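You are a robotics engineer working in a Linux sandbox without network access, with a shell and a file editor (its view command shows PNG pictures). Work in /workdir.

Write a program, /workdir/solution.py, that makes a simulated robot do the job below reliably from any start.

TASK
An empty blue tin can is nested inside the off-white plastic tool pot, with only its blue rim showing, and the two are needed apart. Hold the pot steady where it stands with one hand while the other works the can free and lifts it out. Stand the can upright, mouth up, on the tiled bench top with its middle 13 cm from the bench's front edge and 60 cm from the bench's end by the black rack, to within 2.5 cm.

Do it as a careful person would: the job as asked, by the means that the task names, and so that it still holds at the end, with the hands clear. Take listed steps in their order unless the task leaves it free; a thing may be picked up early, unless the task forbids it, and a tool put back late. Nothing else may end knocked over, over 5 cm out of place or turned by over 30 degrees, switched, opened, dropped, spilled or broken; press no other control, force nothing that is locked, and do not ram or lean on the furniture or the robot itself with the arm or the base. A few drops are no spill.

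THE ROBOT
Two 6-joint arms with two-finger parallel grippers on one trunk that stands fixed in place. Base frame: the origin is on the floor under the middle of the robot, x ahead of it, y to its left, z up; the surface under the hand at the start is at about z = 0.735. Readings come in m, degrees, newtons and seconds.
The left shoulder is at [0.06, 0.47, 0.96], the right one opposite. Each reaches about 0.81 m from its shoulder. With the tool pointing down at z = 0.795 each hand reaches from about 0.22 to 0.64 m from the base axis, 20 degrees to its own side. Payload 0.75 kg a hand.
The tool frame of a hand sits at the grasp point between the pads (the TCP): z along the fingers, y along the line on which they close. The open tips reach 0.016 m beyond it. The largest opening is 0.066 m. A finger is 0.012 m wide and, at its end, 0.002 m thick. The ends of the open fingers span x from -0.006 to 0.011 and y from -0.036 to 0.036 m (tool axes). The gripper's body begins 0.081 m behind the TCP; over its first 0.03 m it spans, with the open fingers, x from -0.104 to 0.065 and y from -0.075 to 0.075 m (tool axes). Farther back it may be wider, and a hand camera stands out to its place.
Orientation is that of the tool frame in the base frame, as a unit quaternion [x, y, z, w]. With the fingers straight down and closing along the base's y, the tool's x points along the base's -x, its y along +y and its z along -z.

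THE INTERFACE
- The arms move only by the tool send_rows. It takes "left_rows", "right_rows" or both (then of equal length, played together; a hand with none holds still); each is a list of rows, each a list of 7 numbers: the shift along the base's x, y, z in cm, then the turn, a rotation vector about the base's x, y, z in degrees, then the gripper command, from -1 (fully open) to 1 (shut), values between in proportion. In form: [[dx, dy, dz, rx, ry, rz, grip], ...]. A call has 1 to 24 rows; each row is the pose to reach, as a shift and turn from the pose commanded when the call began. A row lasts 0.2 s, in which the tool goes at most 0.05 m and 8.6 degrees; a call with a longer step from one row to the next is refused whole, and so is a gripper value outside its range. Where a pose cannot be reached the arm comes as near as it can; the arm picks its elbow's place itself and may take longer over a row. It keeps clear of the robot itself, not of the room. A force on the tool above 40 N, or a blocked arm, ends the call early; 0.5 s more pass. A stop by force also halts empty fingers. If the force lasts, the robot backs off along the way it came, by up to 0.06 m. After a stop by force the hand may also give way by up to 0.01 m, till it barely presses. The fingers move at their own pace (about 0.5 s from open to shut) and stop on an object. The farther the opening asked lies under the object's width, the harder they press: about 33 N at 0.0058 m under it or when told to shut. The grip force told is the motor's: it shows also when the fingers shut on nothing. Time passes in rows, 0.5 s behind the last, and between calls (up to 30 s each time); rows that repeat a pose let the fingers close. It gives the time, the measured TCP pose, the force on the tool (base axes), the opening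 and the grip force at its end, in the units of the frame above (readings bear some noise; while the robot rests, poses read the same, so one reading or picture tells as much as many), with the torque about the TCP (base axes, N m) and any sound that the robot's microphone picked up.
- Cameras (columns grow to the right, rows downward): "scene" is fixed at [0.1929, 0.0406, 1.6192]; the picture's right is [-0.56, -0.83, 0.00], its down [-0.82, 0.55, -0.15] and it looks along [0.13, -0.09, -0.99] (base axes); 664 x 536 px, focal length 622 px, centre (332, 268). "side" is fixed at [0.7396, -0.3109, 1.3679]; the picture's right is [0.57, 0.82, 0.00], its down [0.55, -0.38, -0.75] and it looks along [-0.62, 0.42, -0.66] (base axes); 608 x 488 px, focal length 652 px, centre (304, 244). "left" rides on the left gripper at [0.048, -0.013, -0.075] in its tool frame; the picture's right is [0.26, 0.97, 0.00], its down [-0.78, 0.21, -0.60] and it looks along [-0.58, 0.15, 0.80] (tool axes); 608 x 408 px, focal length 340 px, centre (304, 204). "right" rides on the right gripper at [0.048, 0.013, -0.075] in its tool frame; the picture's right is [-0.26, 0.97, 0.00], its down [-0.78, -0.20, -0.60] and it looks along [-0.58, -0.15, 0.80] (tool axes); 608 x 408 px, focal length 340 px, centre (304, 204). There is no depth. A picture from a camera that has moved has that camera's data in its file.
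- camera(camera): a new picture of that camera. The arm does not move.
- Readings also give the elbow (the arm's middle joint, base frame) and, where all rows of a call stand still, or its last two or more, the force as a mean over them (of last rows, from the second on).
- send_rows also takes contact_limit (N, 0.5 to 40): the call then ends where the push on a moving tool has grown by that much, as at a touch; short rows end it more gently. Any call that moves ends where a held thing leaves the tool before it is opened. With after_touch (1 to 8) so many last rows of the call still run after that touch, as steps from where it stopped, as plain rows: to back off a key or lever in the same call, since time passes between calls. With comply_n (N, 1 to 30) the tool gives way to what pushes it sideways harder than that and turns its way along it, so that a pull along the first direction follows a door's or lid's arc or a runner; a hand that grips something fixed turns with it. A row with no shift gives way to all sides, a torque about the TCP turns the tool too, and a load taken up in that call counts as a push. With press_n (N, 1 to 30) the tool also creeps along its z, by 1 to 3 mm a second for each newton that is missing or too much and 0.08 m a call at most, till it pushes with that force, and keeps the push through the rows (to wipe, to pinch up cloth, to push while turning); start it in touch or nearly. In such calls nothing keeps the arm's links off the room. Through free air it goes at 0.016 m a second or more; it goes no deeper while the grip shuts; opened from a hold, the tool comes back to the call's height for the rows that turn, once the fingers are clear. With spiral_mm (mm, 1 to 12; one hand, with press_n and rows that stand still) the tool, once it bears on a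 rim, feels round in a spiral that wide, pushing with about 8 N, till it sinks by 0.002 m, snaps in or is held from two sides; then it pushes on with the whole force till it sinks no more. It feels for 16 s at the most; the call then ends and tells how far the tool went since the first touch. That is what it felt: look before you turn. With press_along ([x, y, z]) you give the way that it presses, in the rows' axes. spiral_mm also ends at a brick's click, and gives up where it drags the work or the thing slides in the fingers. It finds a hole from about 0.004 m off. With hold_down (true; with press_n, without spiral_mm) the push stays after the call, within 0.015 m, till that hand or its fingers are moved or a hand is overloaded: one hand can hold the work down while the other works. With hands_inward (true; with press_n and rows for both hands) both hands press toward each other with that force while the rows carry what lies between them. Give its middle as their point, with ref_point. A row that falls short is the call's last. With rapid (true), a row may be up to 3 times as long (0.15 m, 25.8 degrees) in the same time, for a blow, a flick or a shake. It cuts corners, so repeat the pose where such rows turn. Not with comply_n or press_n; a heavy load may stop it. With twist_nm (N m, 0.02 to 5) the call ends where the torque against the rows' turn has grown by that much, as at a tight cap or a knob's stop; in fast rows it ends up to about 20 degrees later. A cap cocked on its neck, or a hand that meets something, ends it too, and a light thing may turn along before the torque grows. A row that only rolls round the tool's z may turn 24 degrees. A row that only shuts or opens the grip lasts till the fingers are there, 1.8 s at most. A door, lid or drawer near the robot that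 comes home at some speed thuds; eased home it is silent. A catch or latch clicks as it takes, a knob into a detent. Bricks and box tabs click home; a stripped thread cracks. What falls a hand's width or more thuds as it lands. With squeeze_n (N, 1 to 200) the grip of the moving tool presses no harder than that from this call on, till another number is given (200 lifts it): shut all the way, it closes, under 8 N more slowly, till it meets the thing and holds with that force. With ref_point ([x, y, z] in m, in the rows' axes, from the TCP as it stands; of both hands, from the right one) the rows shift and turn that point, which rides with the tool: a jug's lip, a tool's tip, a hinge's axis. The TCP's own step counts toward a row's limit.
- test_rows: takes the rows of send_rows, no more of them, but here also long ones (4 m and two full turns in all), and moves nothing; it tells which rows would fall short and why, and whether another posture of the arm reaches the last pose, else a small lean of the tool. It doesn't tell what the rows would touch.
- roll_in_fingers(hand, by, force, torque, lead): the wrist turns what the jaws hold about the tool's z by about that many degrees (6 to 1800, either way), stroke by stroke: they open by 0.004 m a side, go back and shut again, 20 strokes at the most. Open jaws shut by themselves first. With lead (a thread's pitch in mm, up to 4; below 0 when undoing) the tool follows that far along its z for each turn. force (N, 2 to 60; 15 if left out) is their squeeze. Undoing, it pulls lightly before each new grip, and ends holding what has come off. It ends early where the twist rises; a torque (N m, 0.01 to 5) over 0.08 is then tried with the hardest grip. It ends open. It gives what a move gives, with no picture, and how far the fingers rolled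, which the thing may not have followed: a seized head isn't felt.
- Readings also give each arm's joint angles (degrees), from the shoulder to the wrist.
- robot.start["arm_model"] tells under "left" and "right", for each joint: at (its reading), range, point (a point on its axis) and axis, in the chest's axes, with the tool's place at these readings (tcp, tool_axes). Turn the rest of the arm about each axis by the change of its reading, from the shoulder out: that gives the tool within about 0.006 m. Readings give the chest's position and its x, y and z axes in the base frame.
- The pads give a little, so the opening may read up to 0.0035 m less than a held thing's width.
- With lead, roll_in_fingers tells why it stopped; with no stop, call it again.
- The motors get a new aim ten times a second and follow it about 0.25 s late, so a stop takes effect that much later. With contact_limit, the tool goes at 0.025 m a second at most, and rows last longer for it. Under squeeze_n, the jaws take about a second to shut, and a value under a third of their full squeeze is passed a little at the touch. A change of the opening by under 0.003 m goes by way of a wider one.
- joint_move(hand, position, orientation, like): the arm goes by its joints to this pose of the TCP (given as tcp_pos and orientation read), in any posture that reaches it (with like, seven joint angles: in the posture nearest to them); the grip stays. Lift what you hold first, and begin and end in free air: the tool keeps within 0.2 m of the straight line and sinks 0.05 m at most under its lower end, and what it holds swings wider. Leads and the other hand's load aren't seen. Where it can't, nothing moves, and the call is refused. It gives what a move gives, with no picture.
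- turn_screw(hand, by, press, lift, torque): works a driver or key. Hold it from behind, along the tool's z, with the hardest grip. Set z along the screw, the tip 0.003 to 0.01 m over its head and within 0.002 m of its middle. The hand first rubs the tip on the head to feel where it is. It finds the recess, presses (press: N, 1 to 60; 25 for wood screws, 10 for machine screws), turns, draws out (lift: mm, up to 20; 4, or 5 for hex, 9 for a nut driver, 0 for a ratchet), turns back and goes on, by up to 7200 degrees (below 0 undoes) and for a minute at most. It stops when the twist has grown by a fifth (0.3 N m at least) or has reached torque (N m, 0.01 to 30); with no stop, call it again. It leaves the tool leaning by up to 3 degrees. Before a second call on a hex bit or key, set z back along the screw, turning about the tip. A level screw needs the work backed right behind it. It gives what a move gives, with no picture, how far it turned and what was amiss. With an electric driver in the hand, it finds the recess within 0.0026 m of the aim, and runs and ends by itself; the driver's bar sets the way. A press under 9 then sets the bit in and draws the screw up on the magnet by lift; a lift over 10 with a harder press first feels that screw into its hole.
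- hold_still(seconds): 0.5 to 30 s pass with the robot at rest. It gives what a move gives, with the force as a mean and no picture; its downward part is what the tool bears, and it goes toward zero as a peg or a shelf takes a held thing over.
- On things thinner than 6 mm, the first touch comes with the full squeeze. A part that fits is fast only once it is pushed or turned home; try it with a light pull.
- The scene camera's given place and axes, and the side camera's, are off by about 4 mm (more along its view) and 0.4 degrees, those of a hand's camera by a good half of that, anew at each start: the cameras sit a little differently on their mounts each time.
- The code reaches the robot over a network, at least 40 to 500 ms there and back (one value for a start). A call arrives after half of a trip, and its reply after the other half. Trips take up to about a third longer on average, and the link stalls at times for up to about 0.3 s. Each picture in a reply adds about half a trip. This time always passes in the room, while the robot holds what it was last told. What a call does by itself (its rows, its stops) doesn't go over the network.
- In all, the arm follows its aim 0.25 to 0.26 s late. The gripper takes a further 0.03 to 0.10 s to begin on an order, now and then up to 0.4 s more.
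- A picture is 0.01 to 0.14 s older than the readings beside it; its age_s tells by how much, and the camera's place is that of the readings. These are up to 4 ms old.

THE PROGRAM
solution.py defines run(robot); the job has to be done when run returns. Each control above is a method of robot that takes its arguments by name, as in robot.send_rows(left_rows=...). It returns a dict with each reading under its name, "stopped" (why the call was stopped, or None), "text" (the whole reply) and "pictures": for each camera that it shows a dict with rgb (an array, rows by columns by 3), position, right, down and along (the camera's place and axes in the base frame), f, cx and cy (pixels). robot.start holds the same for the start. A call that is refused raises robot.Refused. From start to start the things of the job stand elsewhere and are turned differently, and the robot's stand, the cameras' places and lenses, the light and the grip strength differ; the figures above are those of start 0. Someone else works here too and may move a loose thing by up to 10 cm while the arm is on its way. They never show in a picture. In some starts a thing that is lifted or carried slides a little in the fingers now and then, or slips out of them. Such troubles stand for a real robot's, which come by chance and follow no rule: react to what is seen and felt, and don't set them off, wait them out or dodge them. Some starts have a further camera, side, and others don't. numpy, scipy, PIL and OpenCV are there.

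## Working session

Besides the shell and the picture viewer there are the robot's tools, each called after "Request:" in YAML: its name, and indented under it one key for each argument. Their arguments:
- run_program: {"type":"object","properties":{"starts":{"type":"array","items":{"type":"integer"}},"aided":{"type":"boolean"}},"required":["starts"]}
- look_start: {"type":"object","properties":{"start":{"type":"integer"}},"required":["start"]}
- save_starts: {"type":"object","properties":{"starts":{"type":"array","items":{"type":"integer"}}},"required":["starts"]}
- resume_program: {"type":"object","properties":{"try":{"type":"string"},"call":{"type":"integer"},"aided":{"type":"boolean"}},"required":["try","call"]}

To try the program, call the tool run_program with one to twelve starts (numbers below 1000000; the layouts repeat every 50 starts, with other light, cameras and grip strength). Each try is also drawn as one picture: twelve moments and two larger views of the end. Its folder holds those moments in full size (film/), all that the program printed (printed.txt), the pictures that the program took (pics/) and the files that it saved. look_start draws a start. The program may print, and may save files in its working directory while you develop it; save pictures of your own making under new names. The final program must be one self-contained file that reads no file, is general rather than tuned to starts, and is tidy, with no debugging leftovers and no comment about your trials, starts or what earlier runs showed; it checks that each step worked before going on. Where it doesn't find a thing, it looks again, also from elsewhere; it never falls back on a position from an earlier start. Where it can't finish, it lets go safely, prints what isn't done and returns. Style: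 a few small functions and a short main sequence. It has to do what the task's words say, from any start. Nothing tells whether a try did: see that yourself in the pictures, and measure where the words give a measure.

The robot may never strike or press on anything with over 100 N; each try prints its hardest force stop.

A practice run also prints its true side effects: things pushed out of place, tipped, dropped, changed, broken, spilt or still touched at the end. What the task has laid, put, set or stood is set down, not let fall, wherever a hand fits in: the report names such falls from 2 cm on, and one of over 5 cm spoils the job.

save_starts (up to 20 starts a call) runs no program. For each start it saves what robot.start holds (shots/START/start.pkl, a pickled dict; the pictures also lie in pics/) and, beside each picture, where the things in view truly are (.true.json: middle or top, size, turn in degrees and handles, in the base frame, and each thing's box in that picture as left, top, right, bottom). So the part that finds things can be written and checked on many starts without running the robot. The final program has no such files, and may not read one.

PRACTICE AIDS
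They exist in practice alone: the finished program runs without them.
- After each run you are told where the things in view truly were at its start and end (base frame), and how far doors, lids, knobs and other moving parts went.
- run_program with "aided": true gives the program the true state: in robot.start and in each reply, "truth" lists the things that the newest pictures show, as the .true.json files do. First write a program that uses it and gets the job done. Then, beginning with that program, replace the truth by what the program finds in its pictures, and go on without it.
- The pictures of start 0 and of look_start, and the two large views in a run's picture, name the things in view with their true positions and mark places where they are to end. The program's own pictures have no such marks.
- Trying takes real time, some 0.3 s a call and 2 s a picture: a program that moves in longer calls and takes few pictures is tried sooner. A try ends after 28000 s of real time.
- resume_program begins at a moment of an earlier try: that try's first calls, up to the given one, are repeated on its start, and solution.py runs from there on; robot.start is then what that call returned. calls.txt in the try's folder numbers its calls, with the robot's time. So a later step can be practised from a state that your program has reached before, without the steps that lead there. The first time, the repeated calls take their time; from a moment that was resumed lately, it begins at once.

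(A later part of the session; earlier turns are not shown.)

```bash
cd /workdir; cat dev/build.sh; cat dev/p1.py
```

```text
cd /workdir && cat dev/p1.py dev/p2.py dev/p3.py dev/debug.py > solution.py && python3 -c "import ast;ast.parse(open('solution.py').read())" && python3 -c "import solution" && echo built
import itertools
from collections import namedtuple
from types import SimpleNamespace

import cv2
import numpy as np
from scipy import ndimage, optimize
from scipy.spatial.transform import Rotation

UP = np.array([0.0, 0.0, 1.0])
BENCH_Z = 0.735
FROM_FRONT, FROM_END = 0.13, 0.60
TILE_STEPS = np.array([[0.08, 0.0], [0.04, 0.072]])
TILE_CELLS = np.array([[1 / 0.04, 0.0], [1 / 0.08, 1 / 0.048]])
OPEN = 0.066
HOLDING_REACH = 0.815
SAG_AND_PLAY = np.radians([[0, -1.55, -0.37, 0, 0.1, 0], [0.15, 1.2, 0.48, 0.1, 0.22, 0.05]]).T

Vessel = namedtuple("Vessel", "name mouth top grip_depth")
POT = Vessel("pot", 0.0435, BENCH_Z + 0.125, 0.022)
CAN = Vessel("can", 0.031, BENCH_Z + 0.11, 0.004)


class Setback(Exception):
    """A step did not work."""


def require(condition, trouble):
    if not condition:
        raise Setback(trouble)


def heading(angle):
    return np.array([np.cos(angle), np.sin(angle), 0.0])


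def bearing(vector):
    return np.arctan2(vector[1], vector[0])


def apart(a, b):
    return np.linalg.norm((a - b)[:2])


def turn(vector):
    return Rotation.from_rotvec(vector).as_matrix()


def rotvec(matrix):
    return Rotation.from_matrix(matrix).as_rotvec()


def grid(middle, reach, step):
    sides = [np.arange(-round(r / step), round(r / step) + 1) * step for r in reach]
    return middle + np.stack(np.meshgrid(*sides), -1).reshape(-1, len(reach))


def climb(score, start, steps):
    simplex = start + np.vstack([np.zeros(len(start)), np.diag(steps)])
    found = optimize.minimize(lambda x: -score(x), start, method="Nelder-Mead", options={"initial_simplex": simplex, "fatol": 1e-3})
    return found.x, -found.fun


def thin(items, count):
    return items[np.random.default_rng(0).permutation(len(items))[:count]]


# Seeing


class View:
    """A picture with its camera's pose."""

    def __init__(self, picture):
        self.rgb = cv2.GaussianBlur(np.asarray(picture["rgb"], np.float32), (0, 0), 0.8)
        self.shade = np.log(self.rgb.mean(-1) + 20)
        self.place = np.array(picture["position"], float)
        self.axes = Rotation.from_matrix(np.column_stack([picture[k] for k in ("right", "down", "along")])).as_matrix()
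        self.focal, self.centre = picture["f"], np.array([picture["cx"], picture["cy"]]) - 0.5
        self.registered = False

    def shade_at(self, points):
        local = (points - self.place) @ self.axes
        pixels = self.centre + self.focal * local[..., :2] / np.maximum(local[..., 2:], 1e-3)
        return ndimage.map_coordinates(self.shade, np.moveaxis(pixels[..., ::-1], -1, 0), order=1, cval=np.nan)

    def on_bench(self, pixels, change=np.zeros(6)):
        """Where the pixels meet the bench plane, with the camera turned and shifted by change."""
        rays = np.c_[(pixels - self.centre) / self.focal, np.ones(len(pixels))] @ (turn(change[:3]) @ self.axes).T
        place = self.place + change[3:]
        return place + rays * (BENCH_Z - place[2]) / np.minimum(rays[:, 2:], -1e-3)

    def red_pixels(self):
        """The pixels of red tiles, and those on their sharp outlines."""
        r, g, b = np.moveaxis(self.rgb, -1, 0)
        redness = (r - 2 * g + b) / (r + g + b + 30)
        red = ndimage.binary_opening((redness > 0.11) & (r > 1.25 * b))
        outline = red & ~ndimage.binary_erosion(red, border_value=1) & (ndimage.minimum_filter(redness, 5) < 0.05)
        return [np.argwhere(mask)[:, ::-1].astype(float) for mask in (red, outline)]


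class Bench:
    """The bench's tile pattern: its direction, its offset and where it stops at the front."""

    def __init__(self, yaw, *offset):
        self.yaw, self.offset, self.front = yaw, np.array(offset), -np.inf
        self.axes = np.array([heading(yaw), heading(yaw + np.pi / 2)])

    def flat(self, points):
        """Distances along and into the bench."""
        return (points - [0.45, 0, 0]) @ self.axes.T

    def point(self, along, into, height):
        return np.array([along, into]) @ self.axes + [0.45, 0, height]

    def cells(self, points):
        return (self.flat(points) - self.offset) @ TILE_CELLS.T

    def on_red(self, points):
        return np.floor(self.cells(points)).sum(-1) % 3 == 0

    def likeness(self, points):
        """A smooth score that peaks when the points lie on red tiles."""
        s, t = (self.cells(points).T - 0.5) * (2 * np.pi / 3)
        return np.mean(np.cos(s + t) + np.cos(2 * s - t) + np.cos(2 * t - s))

    def outline_gap(self, points):
        cells = self.cells(points)[:, None]
        corners = np.floor(cells) + grid(0, (1, 1), 1)
        return np.where(corners.sum(-1) % 3 == 0, np.abs(cells - corners - 0.5).max(-1) - 0.5, 9).min(1)


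def pattern_stop(distances, matches):
    """The least distance down to which the red pixels go on matching the pattern."""
    order = np.argsort(-distances)
    gains = np.cumsum(matches[order] - 0.75)
    return distances[order][np.argmax(gains > gains.max() - 5)]


def fit_bench(view):
    """The bench as a fixed camera shows it, or None."""
    faces, outlines = view.red_pixels()
    if len(faces) < 2000:
        return None
    faces, outlines = view.on_bench(faces), view.on_bench(thin(outlines, 6000))
    few = thin(faces, 1500)
    offsets = grid(0, (0.4, 0.4), 0.2) @ TILE_STEPS

    def likeness(guess):
        return Bench(*guess).likeness(few)

    sectors = np.radians(np.arange(-180, 0, 2)).reshape(6, -1)
    guesses = [max(([yaw, *offset] for yaw in yaws for offset in offsets), key=likeness) for yaws in sectors]
    fit = max((climb(likeness, g, [0.01, 0.005, 0.005])[0] for g in guesses), key=lambda g: Bench(*g).on_red(faces).mean())
    for _ in range(3):
        bench = Bench(*fit)
        bench.front = pattern_stop(bench.flat(faces)[:, 1], bench.on_red(faces))
        inside = outlines[bench.flat(outlines)[:, 1] > bench.front + 0.005]
        fit = optimize.least_squares(lambda g: Bench(*g).outline_gap(inside), fit, loss="cauchy", f_scale=0.05, x_scale=0.01).x
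    matches = bench.on_red(faces[bench.flat(faces)[:, 1] > bench.front])
    return bench if len(matches) > 2000 and matches.mean() > 0.8 else None


def register(view, bench, spread):
    """Corrects a hand camera's pose by the tile pattern; tells whether the pattern matched."""
    faces, outlines = view.red_pixels()
    scale = np.repeat([0.06, 0.012], 3)

    def usable(pixels, change):
        points = view.on_bench(pixels, change)
        return pixels[(bench.flat(points)[:, 1] > bench.front + 0.01) & (np.linalg.norm(points - view.place, axis=1) < 1)]

    def misfit(scaled):
        return 0.01 * scaled @ scaled - bench.likeness(view.on_bench(few, scaled * scale))

    def gaps(change):
        return np.r_[bench.outline_gap(view.on_bench(edges, change)), 0.02 * change / scale]

    few = thin(usable(faces, np.zeros(6)), 800)
    if len(few) < 800:
        return False
    guess = min(grid(0, (spread, spread, spread, 0, 0, 0), 0.035) / scale, key=misfit)
    change = optimize.minimize(misfit, guess).x * scale
    for softness in (0.1, 0.03):
        change[3:] = min(change[3:] + grid(0, (2, 2), 1) @ TILE_STEPS @ bench.axes, key=np.linalg.norm)
        edges = thin(usable(outlines, change), 2500)
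        change = optimize.least_squares(gaps, change, loss="cauchy", f_scale=softness, x_scale=scale, max_nfev=25).x
    matches = bench.on_red(view.on_bench(usable(faces, change), change))
    view.quality = matches.mean(), len(matches), change  #DBG
    if len(matches) < 800 or matches.mean() < 0.85 or np.abs(change / scale).max() > 4:
        return False
    view.place, view.axes = view.place + change[3:], turn(change[:3]) @ view.axes
    return True


def fit_end(view, bench):
    """How far along the bench its tiles stop at the rack's end, or None if no straight end shows."""
    points = view.on_bench(view.red_pixels()[0])
    points = points[(bench.flat(points)[:, 1] > bench.front) & (np.linalg.norm(points - view.place, axis=1) < 1)]
    (along, into), matches = bench.flat(points).T, bench.on_red(points)
    for near in np.arange(along.min(), along.max(), 0.01):
        strip = matches[np.abs(along - near) < 0.02]
        if len(strip) > 200 and strip.mean() > 0.85:
            end = pattern_stop(along[along < near + 0.03], matches[along < near + 0.03])
            last = into[matches & (np.abs(along - end) < 0.012)]
            rows = np.unique(np.round(last / TILE_STEPS[1, 1]), return_counts=True)[1]
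            beyond = view.shade_at(bench.point(end - 0.04, np.median(last), BENCH_Z)[None])
            view.last = rows, end, beyond  #DBG
            return end if np.sum(rows > 10) >= 3 and np.isfinite(beyond[0]) else None
    return None


def mouth_score(view, middles, radius, band, count):
    """How clearly a light rim round a dark mouth shows at these places, up to 1."""
    spokes = np.array([heading(a) for a in np.arange(count) * 2 * np.pi / count])
    rim, inside = (view.shade_at(middles[..., None, :] + r * spokes) for r in (radius + band, radius - band))
    return np.nan_to_num(np.tanh(2 * (rim - inside))).mean(-1)


def find_mouth(view, radius, near, reach, rise=0.0):
    """The middle of a level round mouth within reach of near and rise of its height, or None."""

    def refine(start, band):
        return climb(lambda middle: mouth_score(view, middle, radius, band, 180), start, [0.001, 0.001, rise / 10])

    tried = grid(near, (reach, reach, rise), 0.003)
    likeliest = tried[np.argsort(mouth_score(view, tried, radius, 0.0018, 24))[-12:]]
    middle, score = max((refine(start, 0.0013) for start in likeliest), key=lambda found: found[1])
    view.score = score  #DBG
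    pixel = np.linalg.norm(middle - view.place) / view.focal
    return refine(middle, 1.2 * pixel)[0] if score > 0.55 else None
```

```bash
cd /workdir; cat dev/p2.py
```

```text
# Moving


def hand_axes(azimuth, lean):
    """Tool axes that lean from straight down toward azimuth, with the camera on the upper side."""
    z = np.sin(lean) * heading(azimuth) - np.cos(lean) * UP
    y = heading(azimuth - np.pi / 2)
    return np.column_stack([np.cross(y, z), y, z])


class Arm:
    """One arm. It learns how far each joint's aim must lead, and where its camera shows it to be."""

    def __init__(self, robot, name):
        self.robot, self.name, self.reply = robot, name, robot.start
        self.side = 1 if name == "left" else -1
        model, chest = robot.start["arm_model"][name], np.array(robot.start["chest position"])
        self.real = np.ptp(model["range"], axis=1) > 0
        self.rest, self.limits = np.radians(model["at"])[self.real], np.radians(model["range"])[self.real].T
        self.limits += np.radians([[5, 5, 28, 5, 5, 5], [-5, -3, -5, -5, -5, -5]])
        self.pivots, self.hinges = (model["point"] + chest)[self.real], np.array(model["axis"])[self.real]
        self.rest_place, self.rest_axes = model["tcp"] + chest, turn(rotvec(np.transpose(model["tool_axes"])))
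        self.shoulder, self.hand_length = self.pivots[1], np.linalg.norm(self.rest_place - self.pivots[4])
        self.aim, self.grip = self.joints(), -1.0
        self.sag_and_play, self.doubt = SAG_AND_PLAY.copy(), np.tile(np.eye(2), (6, 1, 1))
        self.shift, self.twist = np.zeros(3), np.eye(3)
        self.bench = self.load = None

    def reading(self, key):
        return np.array(self.reply[f"{self.name}_{key}"])

    def read_pose(self):
        return self.reading("tcp_pos"), Rotation.from_quat(self.reading("orientation")).as_matrix()

    def pose(self):
        place, axes = self.read_pose()
        return place + self.shift, self.twist @ axes

    def joints(self):
        return self.solve(*self.read_pose(), np.radians(self.reading("joint angles"))[self.real], bounded=False)

    def stretch(self, place, axes):
        """The distance from the shoulder to the wrist that a pose needs."""
        return np.linalg.norm(place - self.shift - self.hand_length * self.twist.T @ axes[:, 2] - self.shoulder)

    def forward(self, joints):
        spin, slide = np.eye(3), np.zeros(3)
        for pivot, step in zip(self.pivots, turn(self.hinges * (joints - self.rest)[:, None])):
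            spin, slide = spin @ step, slide + spin @ (pivot - step @ pivot)
        return spin @ self.rest_place + slide, spin @ self.rest_axes

    def miss(self, joints, place, axes):
        at, facing = self.forward(joints)
        return np.r_[at - place, 0.04 * rotvec(facing @ axes.T)]

    def solve(self, place, axes, seed, bounded=True):
        """The joints nearest to a pose; beyond reach the place comes before the orientation."""
        bounds = self.limits if bounded else (-np.inf, np.inf)
        return optimize.least_squares(self.miss, np.clip(seed, *bounds), bounds=bounds, args=(place, axes), gtol=1e-9, max_nfev=40).x

    def posture(self, place, axes):
        """The joints for a pose with the wrist least rolled."""
        waist = self.hinges[0, 2] * bearing(place - self.shoulder)
        found = [self.solve(place, axes, [waist, 0.5, 1.4, first, 0.6, last]) for first, last in itertools.product((-1.8, 0, 1.8), (-1.8, 1.8))]
        return min(found, key=lambda q: np.linalg.norm(self.miss(q, place, axes)) + 1e-4 * np.abs(q[3:]).max())

    def stopped(self):
        """Whether the last call was cut short. Only at long reach may mere joint friction read as a great force."""
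        if self.reply["stopped"]:
            print("STOP", self.reply["stopped"][:90], self.reading("joint angles"), self.reading("finger_gap"))  #DBG
            self.aim = self.joints() + self.sag_and_play[:, 0]
            self.doubt += np.diag([1.0, 0.0])
            require(self.stretch(*self.pose()) > 0.54, f"the {self.name} arm was stopped: {self.reply['stopped']}")
        return bool(self.reply["stopped"])

    def tries(self):
        yield from range(6)
        raise Setback(f"the {self.name} arm is stopped again and again")

    def jump(self, place, axes):
        """Goes through free air by the joints."""
        aim = self.posture(place, axes) + SAG_AND_PLAY[:, 0]
        place, axes = self.forward(aim)
        like = np.zeros(len(self.real))
        like[self.real] = np.degrees(aim)
        for _ in self.tries():
            self.reply = self.robot.joint_move(hand=self.name, position=place.tolist(), like=like.tolist(), orientation=Rotation.from_matrix(axes).as_quat().tolist())
            self.aim, self.shift, self.twist = aim, np.zeros(3), np.eye(3)
            self.doubt += np.diag([1.0, 0.25])
            if not self.stopped():
                return

    def send(self, aims):
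        """Plays joint aims as rows; tells whether they all ran."""
        for first in range(0, len(aims), 24):
            start, facing = self.forward(self.aim)
            poses = [self.forward(aim) for aim in aims[first:first + 24]]
            rows = [np.r_[100 * (p - start), np.degrees(rotvec(a @ facing.T)), self.grip].tolist() for p, a in poses]
            self.reply = self.robot.send_rows(**{f"{self.name}_rows": rows})
            self.aim = aims[first:first + 24][-1]
            if self.stopped():
                return False
        return True

    def set_gap(self, gap):
        self.grip = 1 - 2 * gap / OPEN
        for _ in self.tries():
            if self.send([self.aim]):
                return

    def plan(self, place, axes, step):
        """The aims for a straight line, and the way each joint last turns; one that turns back first takes up its play."""
        held = joints = self.joints()
        start, facing = self.forward(joints)
        shift, swing = place - self.pose()[0], rotvec(self.twist.T @ axes @ facing.T)
        count = int(max(np.linalg.norm(shift) / step, np.linalg.norm(swing) / 0.05)) + 1
        aims, way, lead = [self.aim], np.zeros(6), self.aim - joints
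        for share in np.arange(1, count + 1) / count:
            joints = self.solve(start + share * shift, turn(share * swing) @ facing, joints)
            moving = np.abs(joints - held) > [0.001, 0.001, 0.001, 0.006, 0.004, 0.01]
            way = np.where(moving, np.sign(joints - held), way)
            lead = np.where(moving, self.sag_and_play[:, 0] + way * self.sag_and_play[:, 1], lead)
            slack = np.abs(held + lead - aims[-1]).max()
            if slack > 0.015:
                aims.extend(np.linspace(aims[-1], held + lead, int(slack / 0.04) + 2)[1:])
            held = np.where(moving, joints, held)
            aims.append(held + lead)
        return aims[1:] + aims[-1:] * 2, way

    def move(self, place, axes, step=0.015, free=True):
        distance = np.linalg.norm(place - self.pose()[0])
        for _ in self.tries():
            aims, way = self.plan(place, axes, step)
            if self.send(aims):
                return self.learn(way * free, distance)

    def learn(self, way, distance):
        """A Kalman step on the sag and play of each joint that turned freely."""
        leads = self.aim - self.joints()
        self.doubt += np.diag([4.0, 1.0]) * (distance + 0.005)
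        for joint in np.flatnonzero(way):
            weights, doubt = np.array([1, way[joint]]), self.doubt[joint]
            gain = doubt @ weights / (weights @ doubt @ weights + 0.005)
            self.sag_and_play[joint] += gain * (leads[joint] - weights @ self.sag_and_play[joint])
            doubt -= np.outer(gain, weights @ doubt)
        self.sag_and_play = np.clip(self.sag_and_play, SAG_AND_PLAY * [1, 0.3] - [0.02, 0], SAG_AND_PLAY * [1, 2] + [0.02, 0.003])

    def settle(self, place, axes, step=0.015, within=0.005):
        for _ in range(4):
            self.move(place, axes, step)
            if np.linalg.norm(self.pose()[0] - place) < within:
                return
        require(np.linalg.norm(self.pose()[0] - place) < within + 0.006, f"the {self.name} hand cannot get to its place")

    def bear_down(self, place, axes, above):
        """Lowers the hand from above place by small steps, until what lies under it holds it back."""
        for height in np.arange(above, -0.021, -0.004):
            self.move(place + height * UP, axes, step=0.003, free=False)
            if self.pose()[0][2] > place[2] + height + 0.0065:
                return
        raise Setback(f"the {self.name} hand met nothing")

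    def look(self):
        """A picture from the hand; where the tiles show, they correct the hand's pose."""
        view = View(self.robot.camera(camera=self.name)["pictures"][self.name])
        tcp, axes = self.read_pose()[0], view.axes
        offset = view.place - tcp
        view.place, view.axes = tcp + self.shift + self.twist @ offset, self.twist @ axes
        view.registered = register(view, self.bench, 0.04 if self.shift.any() else 0.14)
        if view.registered:
            self.twist = view.axes @ axes.T
            self.shift = view.place - self.twist @ offset - tcp
        return view

    def find(self, vessel, near, reach):
        middle = find_mouth(self.look(), vessel.mouth, near, reach, rise=0.012)
        require(middle is not None, f"the {self.name} hand does not see the {vessel.name}")
        return middle

    def park(self):
        """Draws the empty hand up from its work, opens it and takes it out of the cameras' way."""
        place, axes = self.pose()
        home = self.shoulder + [0.28, 0.0, 0.13]
        if place[2] < POT.top + 0.08:
            self.move(place + 0.012 * UP, axes, step=0.006)
            self.move(place + 0.06 * (UP - axes[:, 2]), axes)
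        if self.grip > -1:
            self.set_gap(OPEN)
        if np.linalg.norm(place - home) > 0.03:
            self.jump(home, hand_axes(-self.side * np.pi / 2, 0.0))


class Load:
    """A vessel that hangs on fingers spread inside its mouth. It is steered by the middle of its foot."""

    def __init__(self, arm, vessel, foot, azimuth, lean):
        place, axes = arm.pose()
        self.arm, self.vessel, self.azimuth, self.lean = arm, vessel, azimuth, lean
        self.offset, self.gap = axes.T @ (foot - place), arm.reading("finger_gap")

    def held(self):
        return self.arm.reading("finger_gap") < OPEN - 0.003

    def hang(self):
        """The foot in tool axes; the tapered fingers part further as the vessel slides down them."""
        return self.offset + [0, 0, self.arm.reading("finger_gap") - self.gap]

    def foot(self):
        place, axes = self.arm.pose()
        return place + axes @ self.hang()

    def hand_pose(self, foot):
        """The hand's pose for this place of the foot; where the arm would fall short, the hand leans more."""
        for lean in self.lean + np.radians(np.arange(20)):
            axes = hand_axes(self.azimuth, lean)
            if self.arm.stretch(foot - axes @ self.hang(), axes) < 0.592:
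                break
        return foot - axes @ self.hang(), axes

    def carry(self, foot, step=0.012, within=0.008):
        self.arm.settle(*self.hand_pose(foot), step, within)
        require(self.held(), f"the {self.vessel.name} slipped off the fingers")

    def set_down(self, foot, above=0.012):
        self.arm.bear_down(*self.hand_pose(foot), above)
        self.let_go()

    def let_go(self):
        self.arm.set_gap(0.01)
        self.arm.load = None
        self.arm.park()
```

```bash
cd /workdir; cat dev/p3.py; cat dev/debug.py; cat dev/pr.py; ls runs | tail -30
```

```text
# The steps of the job


def fixed_views(robot):
    for name in ("scene", "side"):
        if name in robot.start["pictures"]:
            yield View(robot.camera(camera=name)["pictures"][name])


def find_bench(robot):
    for view in itertools.chain(fixed_views(robot), fixed_views(robot)):
        bench = fit_bench(view)
        if bench:
            return bench
    raise Setback("the bench was not found")


def find_goal(left):
    """Looks along the bench for its end, from one place after another, and measures off the goal."""
    bench = left.bench
    for along, into, swing in ((0.33, 0.3, -0.2), (0.25, 0.15, 0.0), (0.3, 0.24, -0.6), (0.4, 0.25, -0.3), (0.15, 0.12, -0.3)):
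        lookout = bench.point(bench.flat(left.shoulder)[0] + along, bench.front + into, BENCH_Z + 0.43)
        left.jump(lookout, hand_axes(bench.yaw + swing, 0.17))
        view = left.look()
        end = fit_end(view, bench) if view.registered else None
        if end is not None:
            left.park()
            return bench.point(end + FROM_END, bench.front + FROM_FRONT, CAN.top)
    raise Setback("the bench's end was not found")


def locate(right, goal, vessel):
    """The middle of a standing vessel's mouth, from the fixed cameras or else from the right hand."""
    along, into = right.bench.axes

    def hand_views():
        for distance in (0.1, 0.3, 0.0):
            lookout = goal + distance * along - 0.08 * into + 0.22 * UP
            right.jump(lookout, hand_axes(bearing(lookout - right.shoulder) + 0.35, 0.6))
            view = right.look()
            right.park()
            yield view

    near = np.r_[(goal + 0.18 * along)[:2], vessel.top]
    for view in itertools.chain(fixed_views(right.robot), hand_views()):
        middle = find_mouth(view, vessel.mouth, near, 0.33)
        if middle is not None:
            return middle
    raise Setback(f"the {vessel.name} is not to be seen standing")


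def on_bench(place):
    return np.r_[place[:2], BENCH_Z]


def hold_pot(arm, pot):
    """Presses the pot down with the shut fingers on the near side of its rim; returns where it stands."""
    straight = bearing(pot - arm.shoulder)
    azimuth = straight + np.copysign(np.radians(15), arm.bench.yaw - straight)
    axes = hand_axes(azimuth, np.radians(65))
    to_grip = -0.039 * heading(azimuth) - axes @ [-0.004, 0.0, 0.016]
    arm.jump(pot + to_grip - 0.03 * heading(azimuth) + 0.11 * UP, axes)
    pot = arm.find(POT, pot, 0.1)
    for height in (0.045, 0.022):
        arm.settle(pot + to_grip + height * UP, axes)
        pot = arm.find(POT, pot, 0.02)
    arm.set_gap(0.0)
    arm.settle(pot + to_grip + 0.008 * UP, axes, within=0.002)
    arm.bear_down(pot + to_grip, axes, above=0.0)
    return pot


def to_grip(vessel, axes):
    """From a mouth's middle to the TCP, such that the leaning, tapered fingers bear evenly on the rim."""
    return 0.5 * vessel.mouth * axes[:, 2] * [1, 1, 0] / -axes[2, 2] + vessel.grip_depth * axes[:, 2]


def least_lean(arm, vessel, mouth, azimuth, spot):
    """The steepest attitude in which the hand can grip the vessel and bring it to spot with a bent elbow."""
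    for lean in np.radians(np.arange(15, 40)):
        here, there = hand_axes(azimuth, lean), hand_axes(bearing(spot - arm.shoulder), lean)
        if max(arm.stretch(mouth + to_grip(vessel, here), here), arm.stretch(spot + to_grip(vessel, there), there)) < 0.575 + 0.02 * lean:
            break
    return lean


def take(arm, vessel, mouth, spot, nudge=np.zeros(3)):
    """Spreads the fingers inside a vessel's mouth, with the wrist swung away from the other arm."""
    azimuth = bearing(mouth - arm.shoulder) - arm.side * np.radians(20)
    lean = least_lean(arm, vessel, mouth, azimuth, spot)
    axes = hand_axes(azimuth, lean)
    nudge = nudge + 0.007 * np.tan(lean) * heading(azimuth)
    offset = nudge + to_grip(vessel, axes)
    arm.jump(mouth + offset + 0.13 * UP - 0.03 * heading(azimuth), axes)
    mouth = arm.find(vessel, mouth, 0.1)
    arm.settle(mouth + offset + (0.04 + vessel.grip_depth) * UP, axes)
    mouth = arm.find(vessel, mouth, 0.02)
    arm.set_gap(0.005)
    arm.settle(mouth + offset + 0.02 * UP, axes, step=0.008, within=0.003)
    arm.settle(mouth + offset, axes, step=0.006, within=0.004)
    arm.set_gap(OPEN)
    foot = mouth + nudge + (arm.pose()[0] - mouth - offset) * [1, 1, 0] - (vessel.top - BENCH_Z) * UP
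    arm.load = Load(arm, vessel, foot, azimuth, lean)
    require(0.02 < arm.load.gap < 0.056, f"the fingers have no good hold of the {vessel.name}")
    return arm.load


def stand(load, spot):
    """Brings the load low over the spot, checks the hand's pose there and sets it down."""
    load.carry(on_bench(spot) + 0.022 * UP)
    load.arm.look()
    load.carry(on_bench(spot) + 0.016 * UP, within=0.004)
    load.set_down(on_bench(spot))


def draw_nearer(taker, holder, pot, can, distance):
    """Slides a pot that is beyond the holder's reach toward it, by the can inside; returns where it stood."""
    way = heading(bearing(holder.shoulder - pot))
    load = take(taker, CAN, can, can + distance * way, (pot - can) * [0.5, 0.5, 0])
    start = load.foot() + (pot - can) * [0.5, 0.5, 0]
    for slide in (0.0, distance + 0.009, distance - 0.003):
        load.carry(start + slide * way + 0.008 * UP, step=0.006, within=0.004)
    load.set_down(start + slide * way, above=0.004)
    return np.r_[start[:2], POT.top]


def move_can_out(taker, holder, pot, can, goal):
    inward = (pot - can) * [0.5, 0.5, 0]
    can = can - pot + hold_pot(holder, pot)
    rest = holder.reading("tcp_pos")
    load = take(taker, CAN, can, goal, inward)
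    require(np.linalg.norm(taker.reply[f"{holder.name}_tcp_pos"] - rest) < 0.006, "the holding fingers slid off the pot")
    foot = load.foot() + inward + 0.004 * heading(bearing(holder.pose()[1][:, 2]))
    load.carry(foot + 0.012 * UP, step=0.006)
    load.carry(foot + 0.147 * UP, step=0.01)
    holder.park()
    clear = on_bench(foot + (goal - foot) * min(1, 0.115 / apart(goal, foot)))
    load.azimuth = bearing(goal - taker.shoulder)
    load.carry(clear + 0.15 * UP)
    load.carry(clear + 0.03 * UP)
    stand(load, goal)


def shift(arm, vessel, mouth, spot):
    load = take(arm, vessel, mouth, spot)
    load.carry(load.foot() + 0.022 * UP, step=0.006)
    stand(load, spot)


def clear_away(arms):
    """Sets down whatever is held, where it is, and parks both hands."""
    for arm in arms:
        if arm.load and arm.load.held():
            foot = arm.load.foot()
            arm.load.set_down(on_bench(foot), above=foot[2] - BENCH_Z)
        elif arm.load:
            arm.load.let_go()
    for arm in arms:
        arm.park()


def nearest_first(arms, place):
    return sorted(arms, key=lambda arm: apart(place, arm.shoulder))


def advance(left, right, job):
    """Looks at how things stand and does the next step; true when none is left."""
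    if job.goal is None:
        left.bench = right.bench = find_bench(left.robot)
        job.goal = find_goal(left)
    pot, can = locate(right, job.goal, POT), locate(right, job.goal, CAN)
    taker, holder = nearest_first((left, right), can)
    if apart(pot, can) < 0.04 and apart(pot, holder.shoulder) > job.reach + 0.01:
        stood = draw_nearer(taker, holder, pot, can, apart(pot, holder.shoulder) - job.reach + 0.005)
        job.home = stood if job.home is None else job.home
    elif apart(pot, can) < 0.04:
        move_can_out(taker, holder, pot, can, job.goal)
    elif apart(can, job.goal) > 0.013:
        shift(taker, CAN, can, job.goal)
    elif job.home is not None and apart(pot, job.home) > 0.013:
        shift(nearest_first((left, right), pot)[0], POT, pot, job.home)
    else:
        return True
    return False


def run(robot):
    left, right = Arm(robot, "left"), Arm(robot, "right")
    job = SimpleNamespace(goal=None, home=None, reach=HOLDING_REACH)
    for _ in range(6):
        try:
            clear_away((left, right))
            if advance(left, right, job):
                print("Done")
                return
        except (Setback, robot.Refused) as trouble:
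            print(f"Setback: {trouble}")
    clear_away((left, right))
    print("Not done")


# ---- development hooks
import pickle, time
np.set_printoptions(precision=4, suppress=True, linewidth=220)
LOG = []
class Spy:
    def __init__(s, robot): s._r = robot; s.start = robot.start; s.Refused = robot.Refused; s.truth = robot.start.get('truth'); s.clock = 0; s.n = 0
    def __getattr__(s, name):
        def call(**k):
            r = getattr(s._r, name)(**k); LOG.append((name, k, r)); s.n += 1
            s.truth = r.get('truth', s.truth); s.clock = r.get('clock', s.clock); return r
        return call
    def things(s):
        return ' '.join('%s %s y%s t%s;' % (t['name'][-3:], t['centre'], t.get('yaw'), t.get('tilt')) for t in s.truth or [] if t['name'] in ('white tool pot', 'blue tool can'))
def _wrap(name, text):
    f = getattr(Arm, name)
    def g(self, *a, **k):
        r = None
        try:
            r = f(self, *a, **k); return r
        finally: print(f'{self.robot.n:3d} t{self.robot.clock:.0f} {self.name[0].upper()} {name}', text(self, r, *a, **k))
    setattr(Arm, name, g)
_mm = lambda v: (np.array(v) * 1000).round(1)
_st = lambda s: f"F {s.reading('wrist_force')} gap {s.reading('finger_gap')} | {s.robot.things()}"
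_wrap('move', lambda s, r, p, A, *a, **k: f"{p} err {_mm(s.pose()[0]-p)} {np.degrees(rotvec(s.pose()[1]@A.T)).round(1)} " + _st(s))
_wrap('jump', lambda s, r, p, A: f"{p} err {_mm(s.pose()[0]-p)} q {s.reading('joint angles')} lean {np.degrees(np.arccos(-A[2,2])):.0f}")
_wrap('set_gap', lambda s, r, g: f"{g} at {s.pose()[0]} " + _st(s))
def _lk(s, v):
    s.view = v; q = getattr(v, 'quality', (0, 0))
    return f"{v.registered} q {q[0]:.2f} {q[1]} twist {np.degrees(rotvec(s.twist)).round(1)} shift {_mm(s.shift)}"
_wrap('look', _lk)
_wrap('find', lambda s, r, v, near, reach: f"{v.name} {r} score {s.view.score:.2f} moved {_mm(r-near) if r is not None else None}")
_run = run
def run(robot):
    try: _run(Spy(robot))
    finally: pickle.dump(LOG, open('log.pkl', 'wb'))

_fm = find_mouth
def find_mouth(view, radius, near, reach, rise=0.0):
    r = _fm(view, radius, near, reach, rise); print('     mouth', radius, r, 'score %.2f' % view.score); return r
_fg = find_goal
def find_goal(*a):
    r = _fg(*a); print('     GOAL', r); return r

_print = print
def print(*a):
    with open('trace.txt', 'a') as f: _print(*a, file=f)
    if str(a[0]).startswith(('Setback', 'Done', 'Not')): _print(*[str(x)[:110] for x in a])
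import sys,re,glob,os
d=sys.argv[1]; a=int(sys.argv[2]) if len(sys.argv)>2 else 0; b=int(sys.argv[3]) if len(sys.argv)>3 else 10000
if not os.path.exists(d): d=sorted(glob.glob(f'runs/*_start{d}'))[-1]
n=0
for l in open(d+'/trace.txt' if os.path.exists(d+'/trace.txt') else d+'/printed.txt'):
    if not l.strip(): continue
    m=re.match(r'\s*(\d+) t',l)
    if m: n=int(m.group(1))
    if not a<=n<=b: continue
    if l.startswith('     mouth') and 'None' not in l and not ('0.86  ]' in l or '0.845 ]' in l): continue
    l=re.sub(r'\s+',' ',l.strip()).replace('[ ','[').replace(' ]',']').replace('0.0 t','0 t').replace('.0 t',' t').replace(', ',' ')
    l=re.sub(r'(?<![\d])0\.(?=\d)','.',l)
    print(l[:200])
002_start1
005_start46
006_start0
007_start1
008_start0
009_start0
010_start0
011_start0
011_start1
011_start32
011_start46
012_start1
012_start32
012_start46
013_start0
014_start0
014_start1
014_start3
014_start32
014_start33
014_start46
015_start0
016_start1
016_start28
016_start29
016_start3
016_start32
016_start33
016_start35
```

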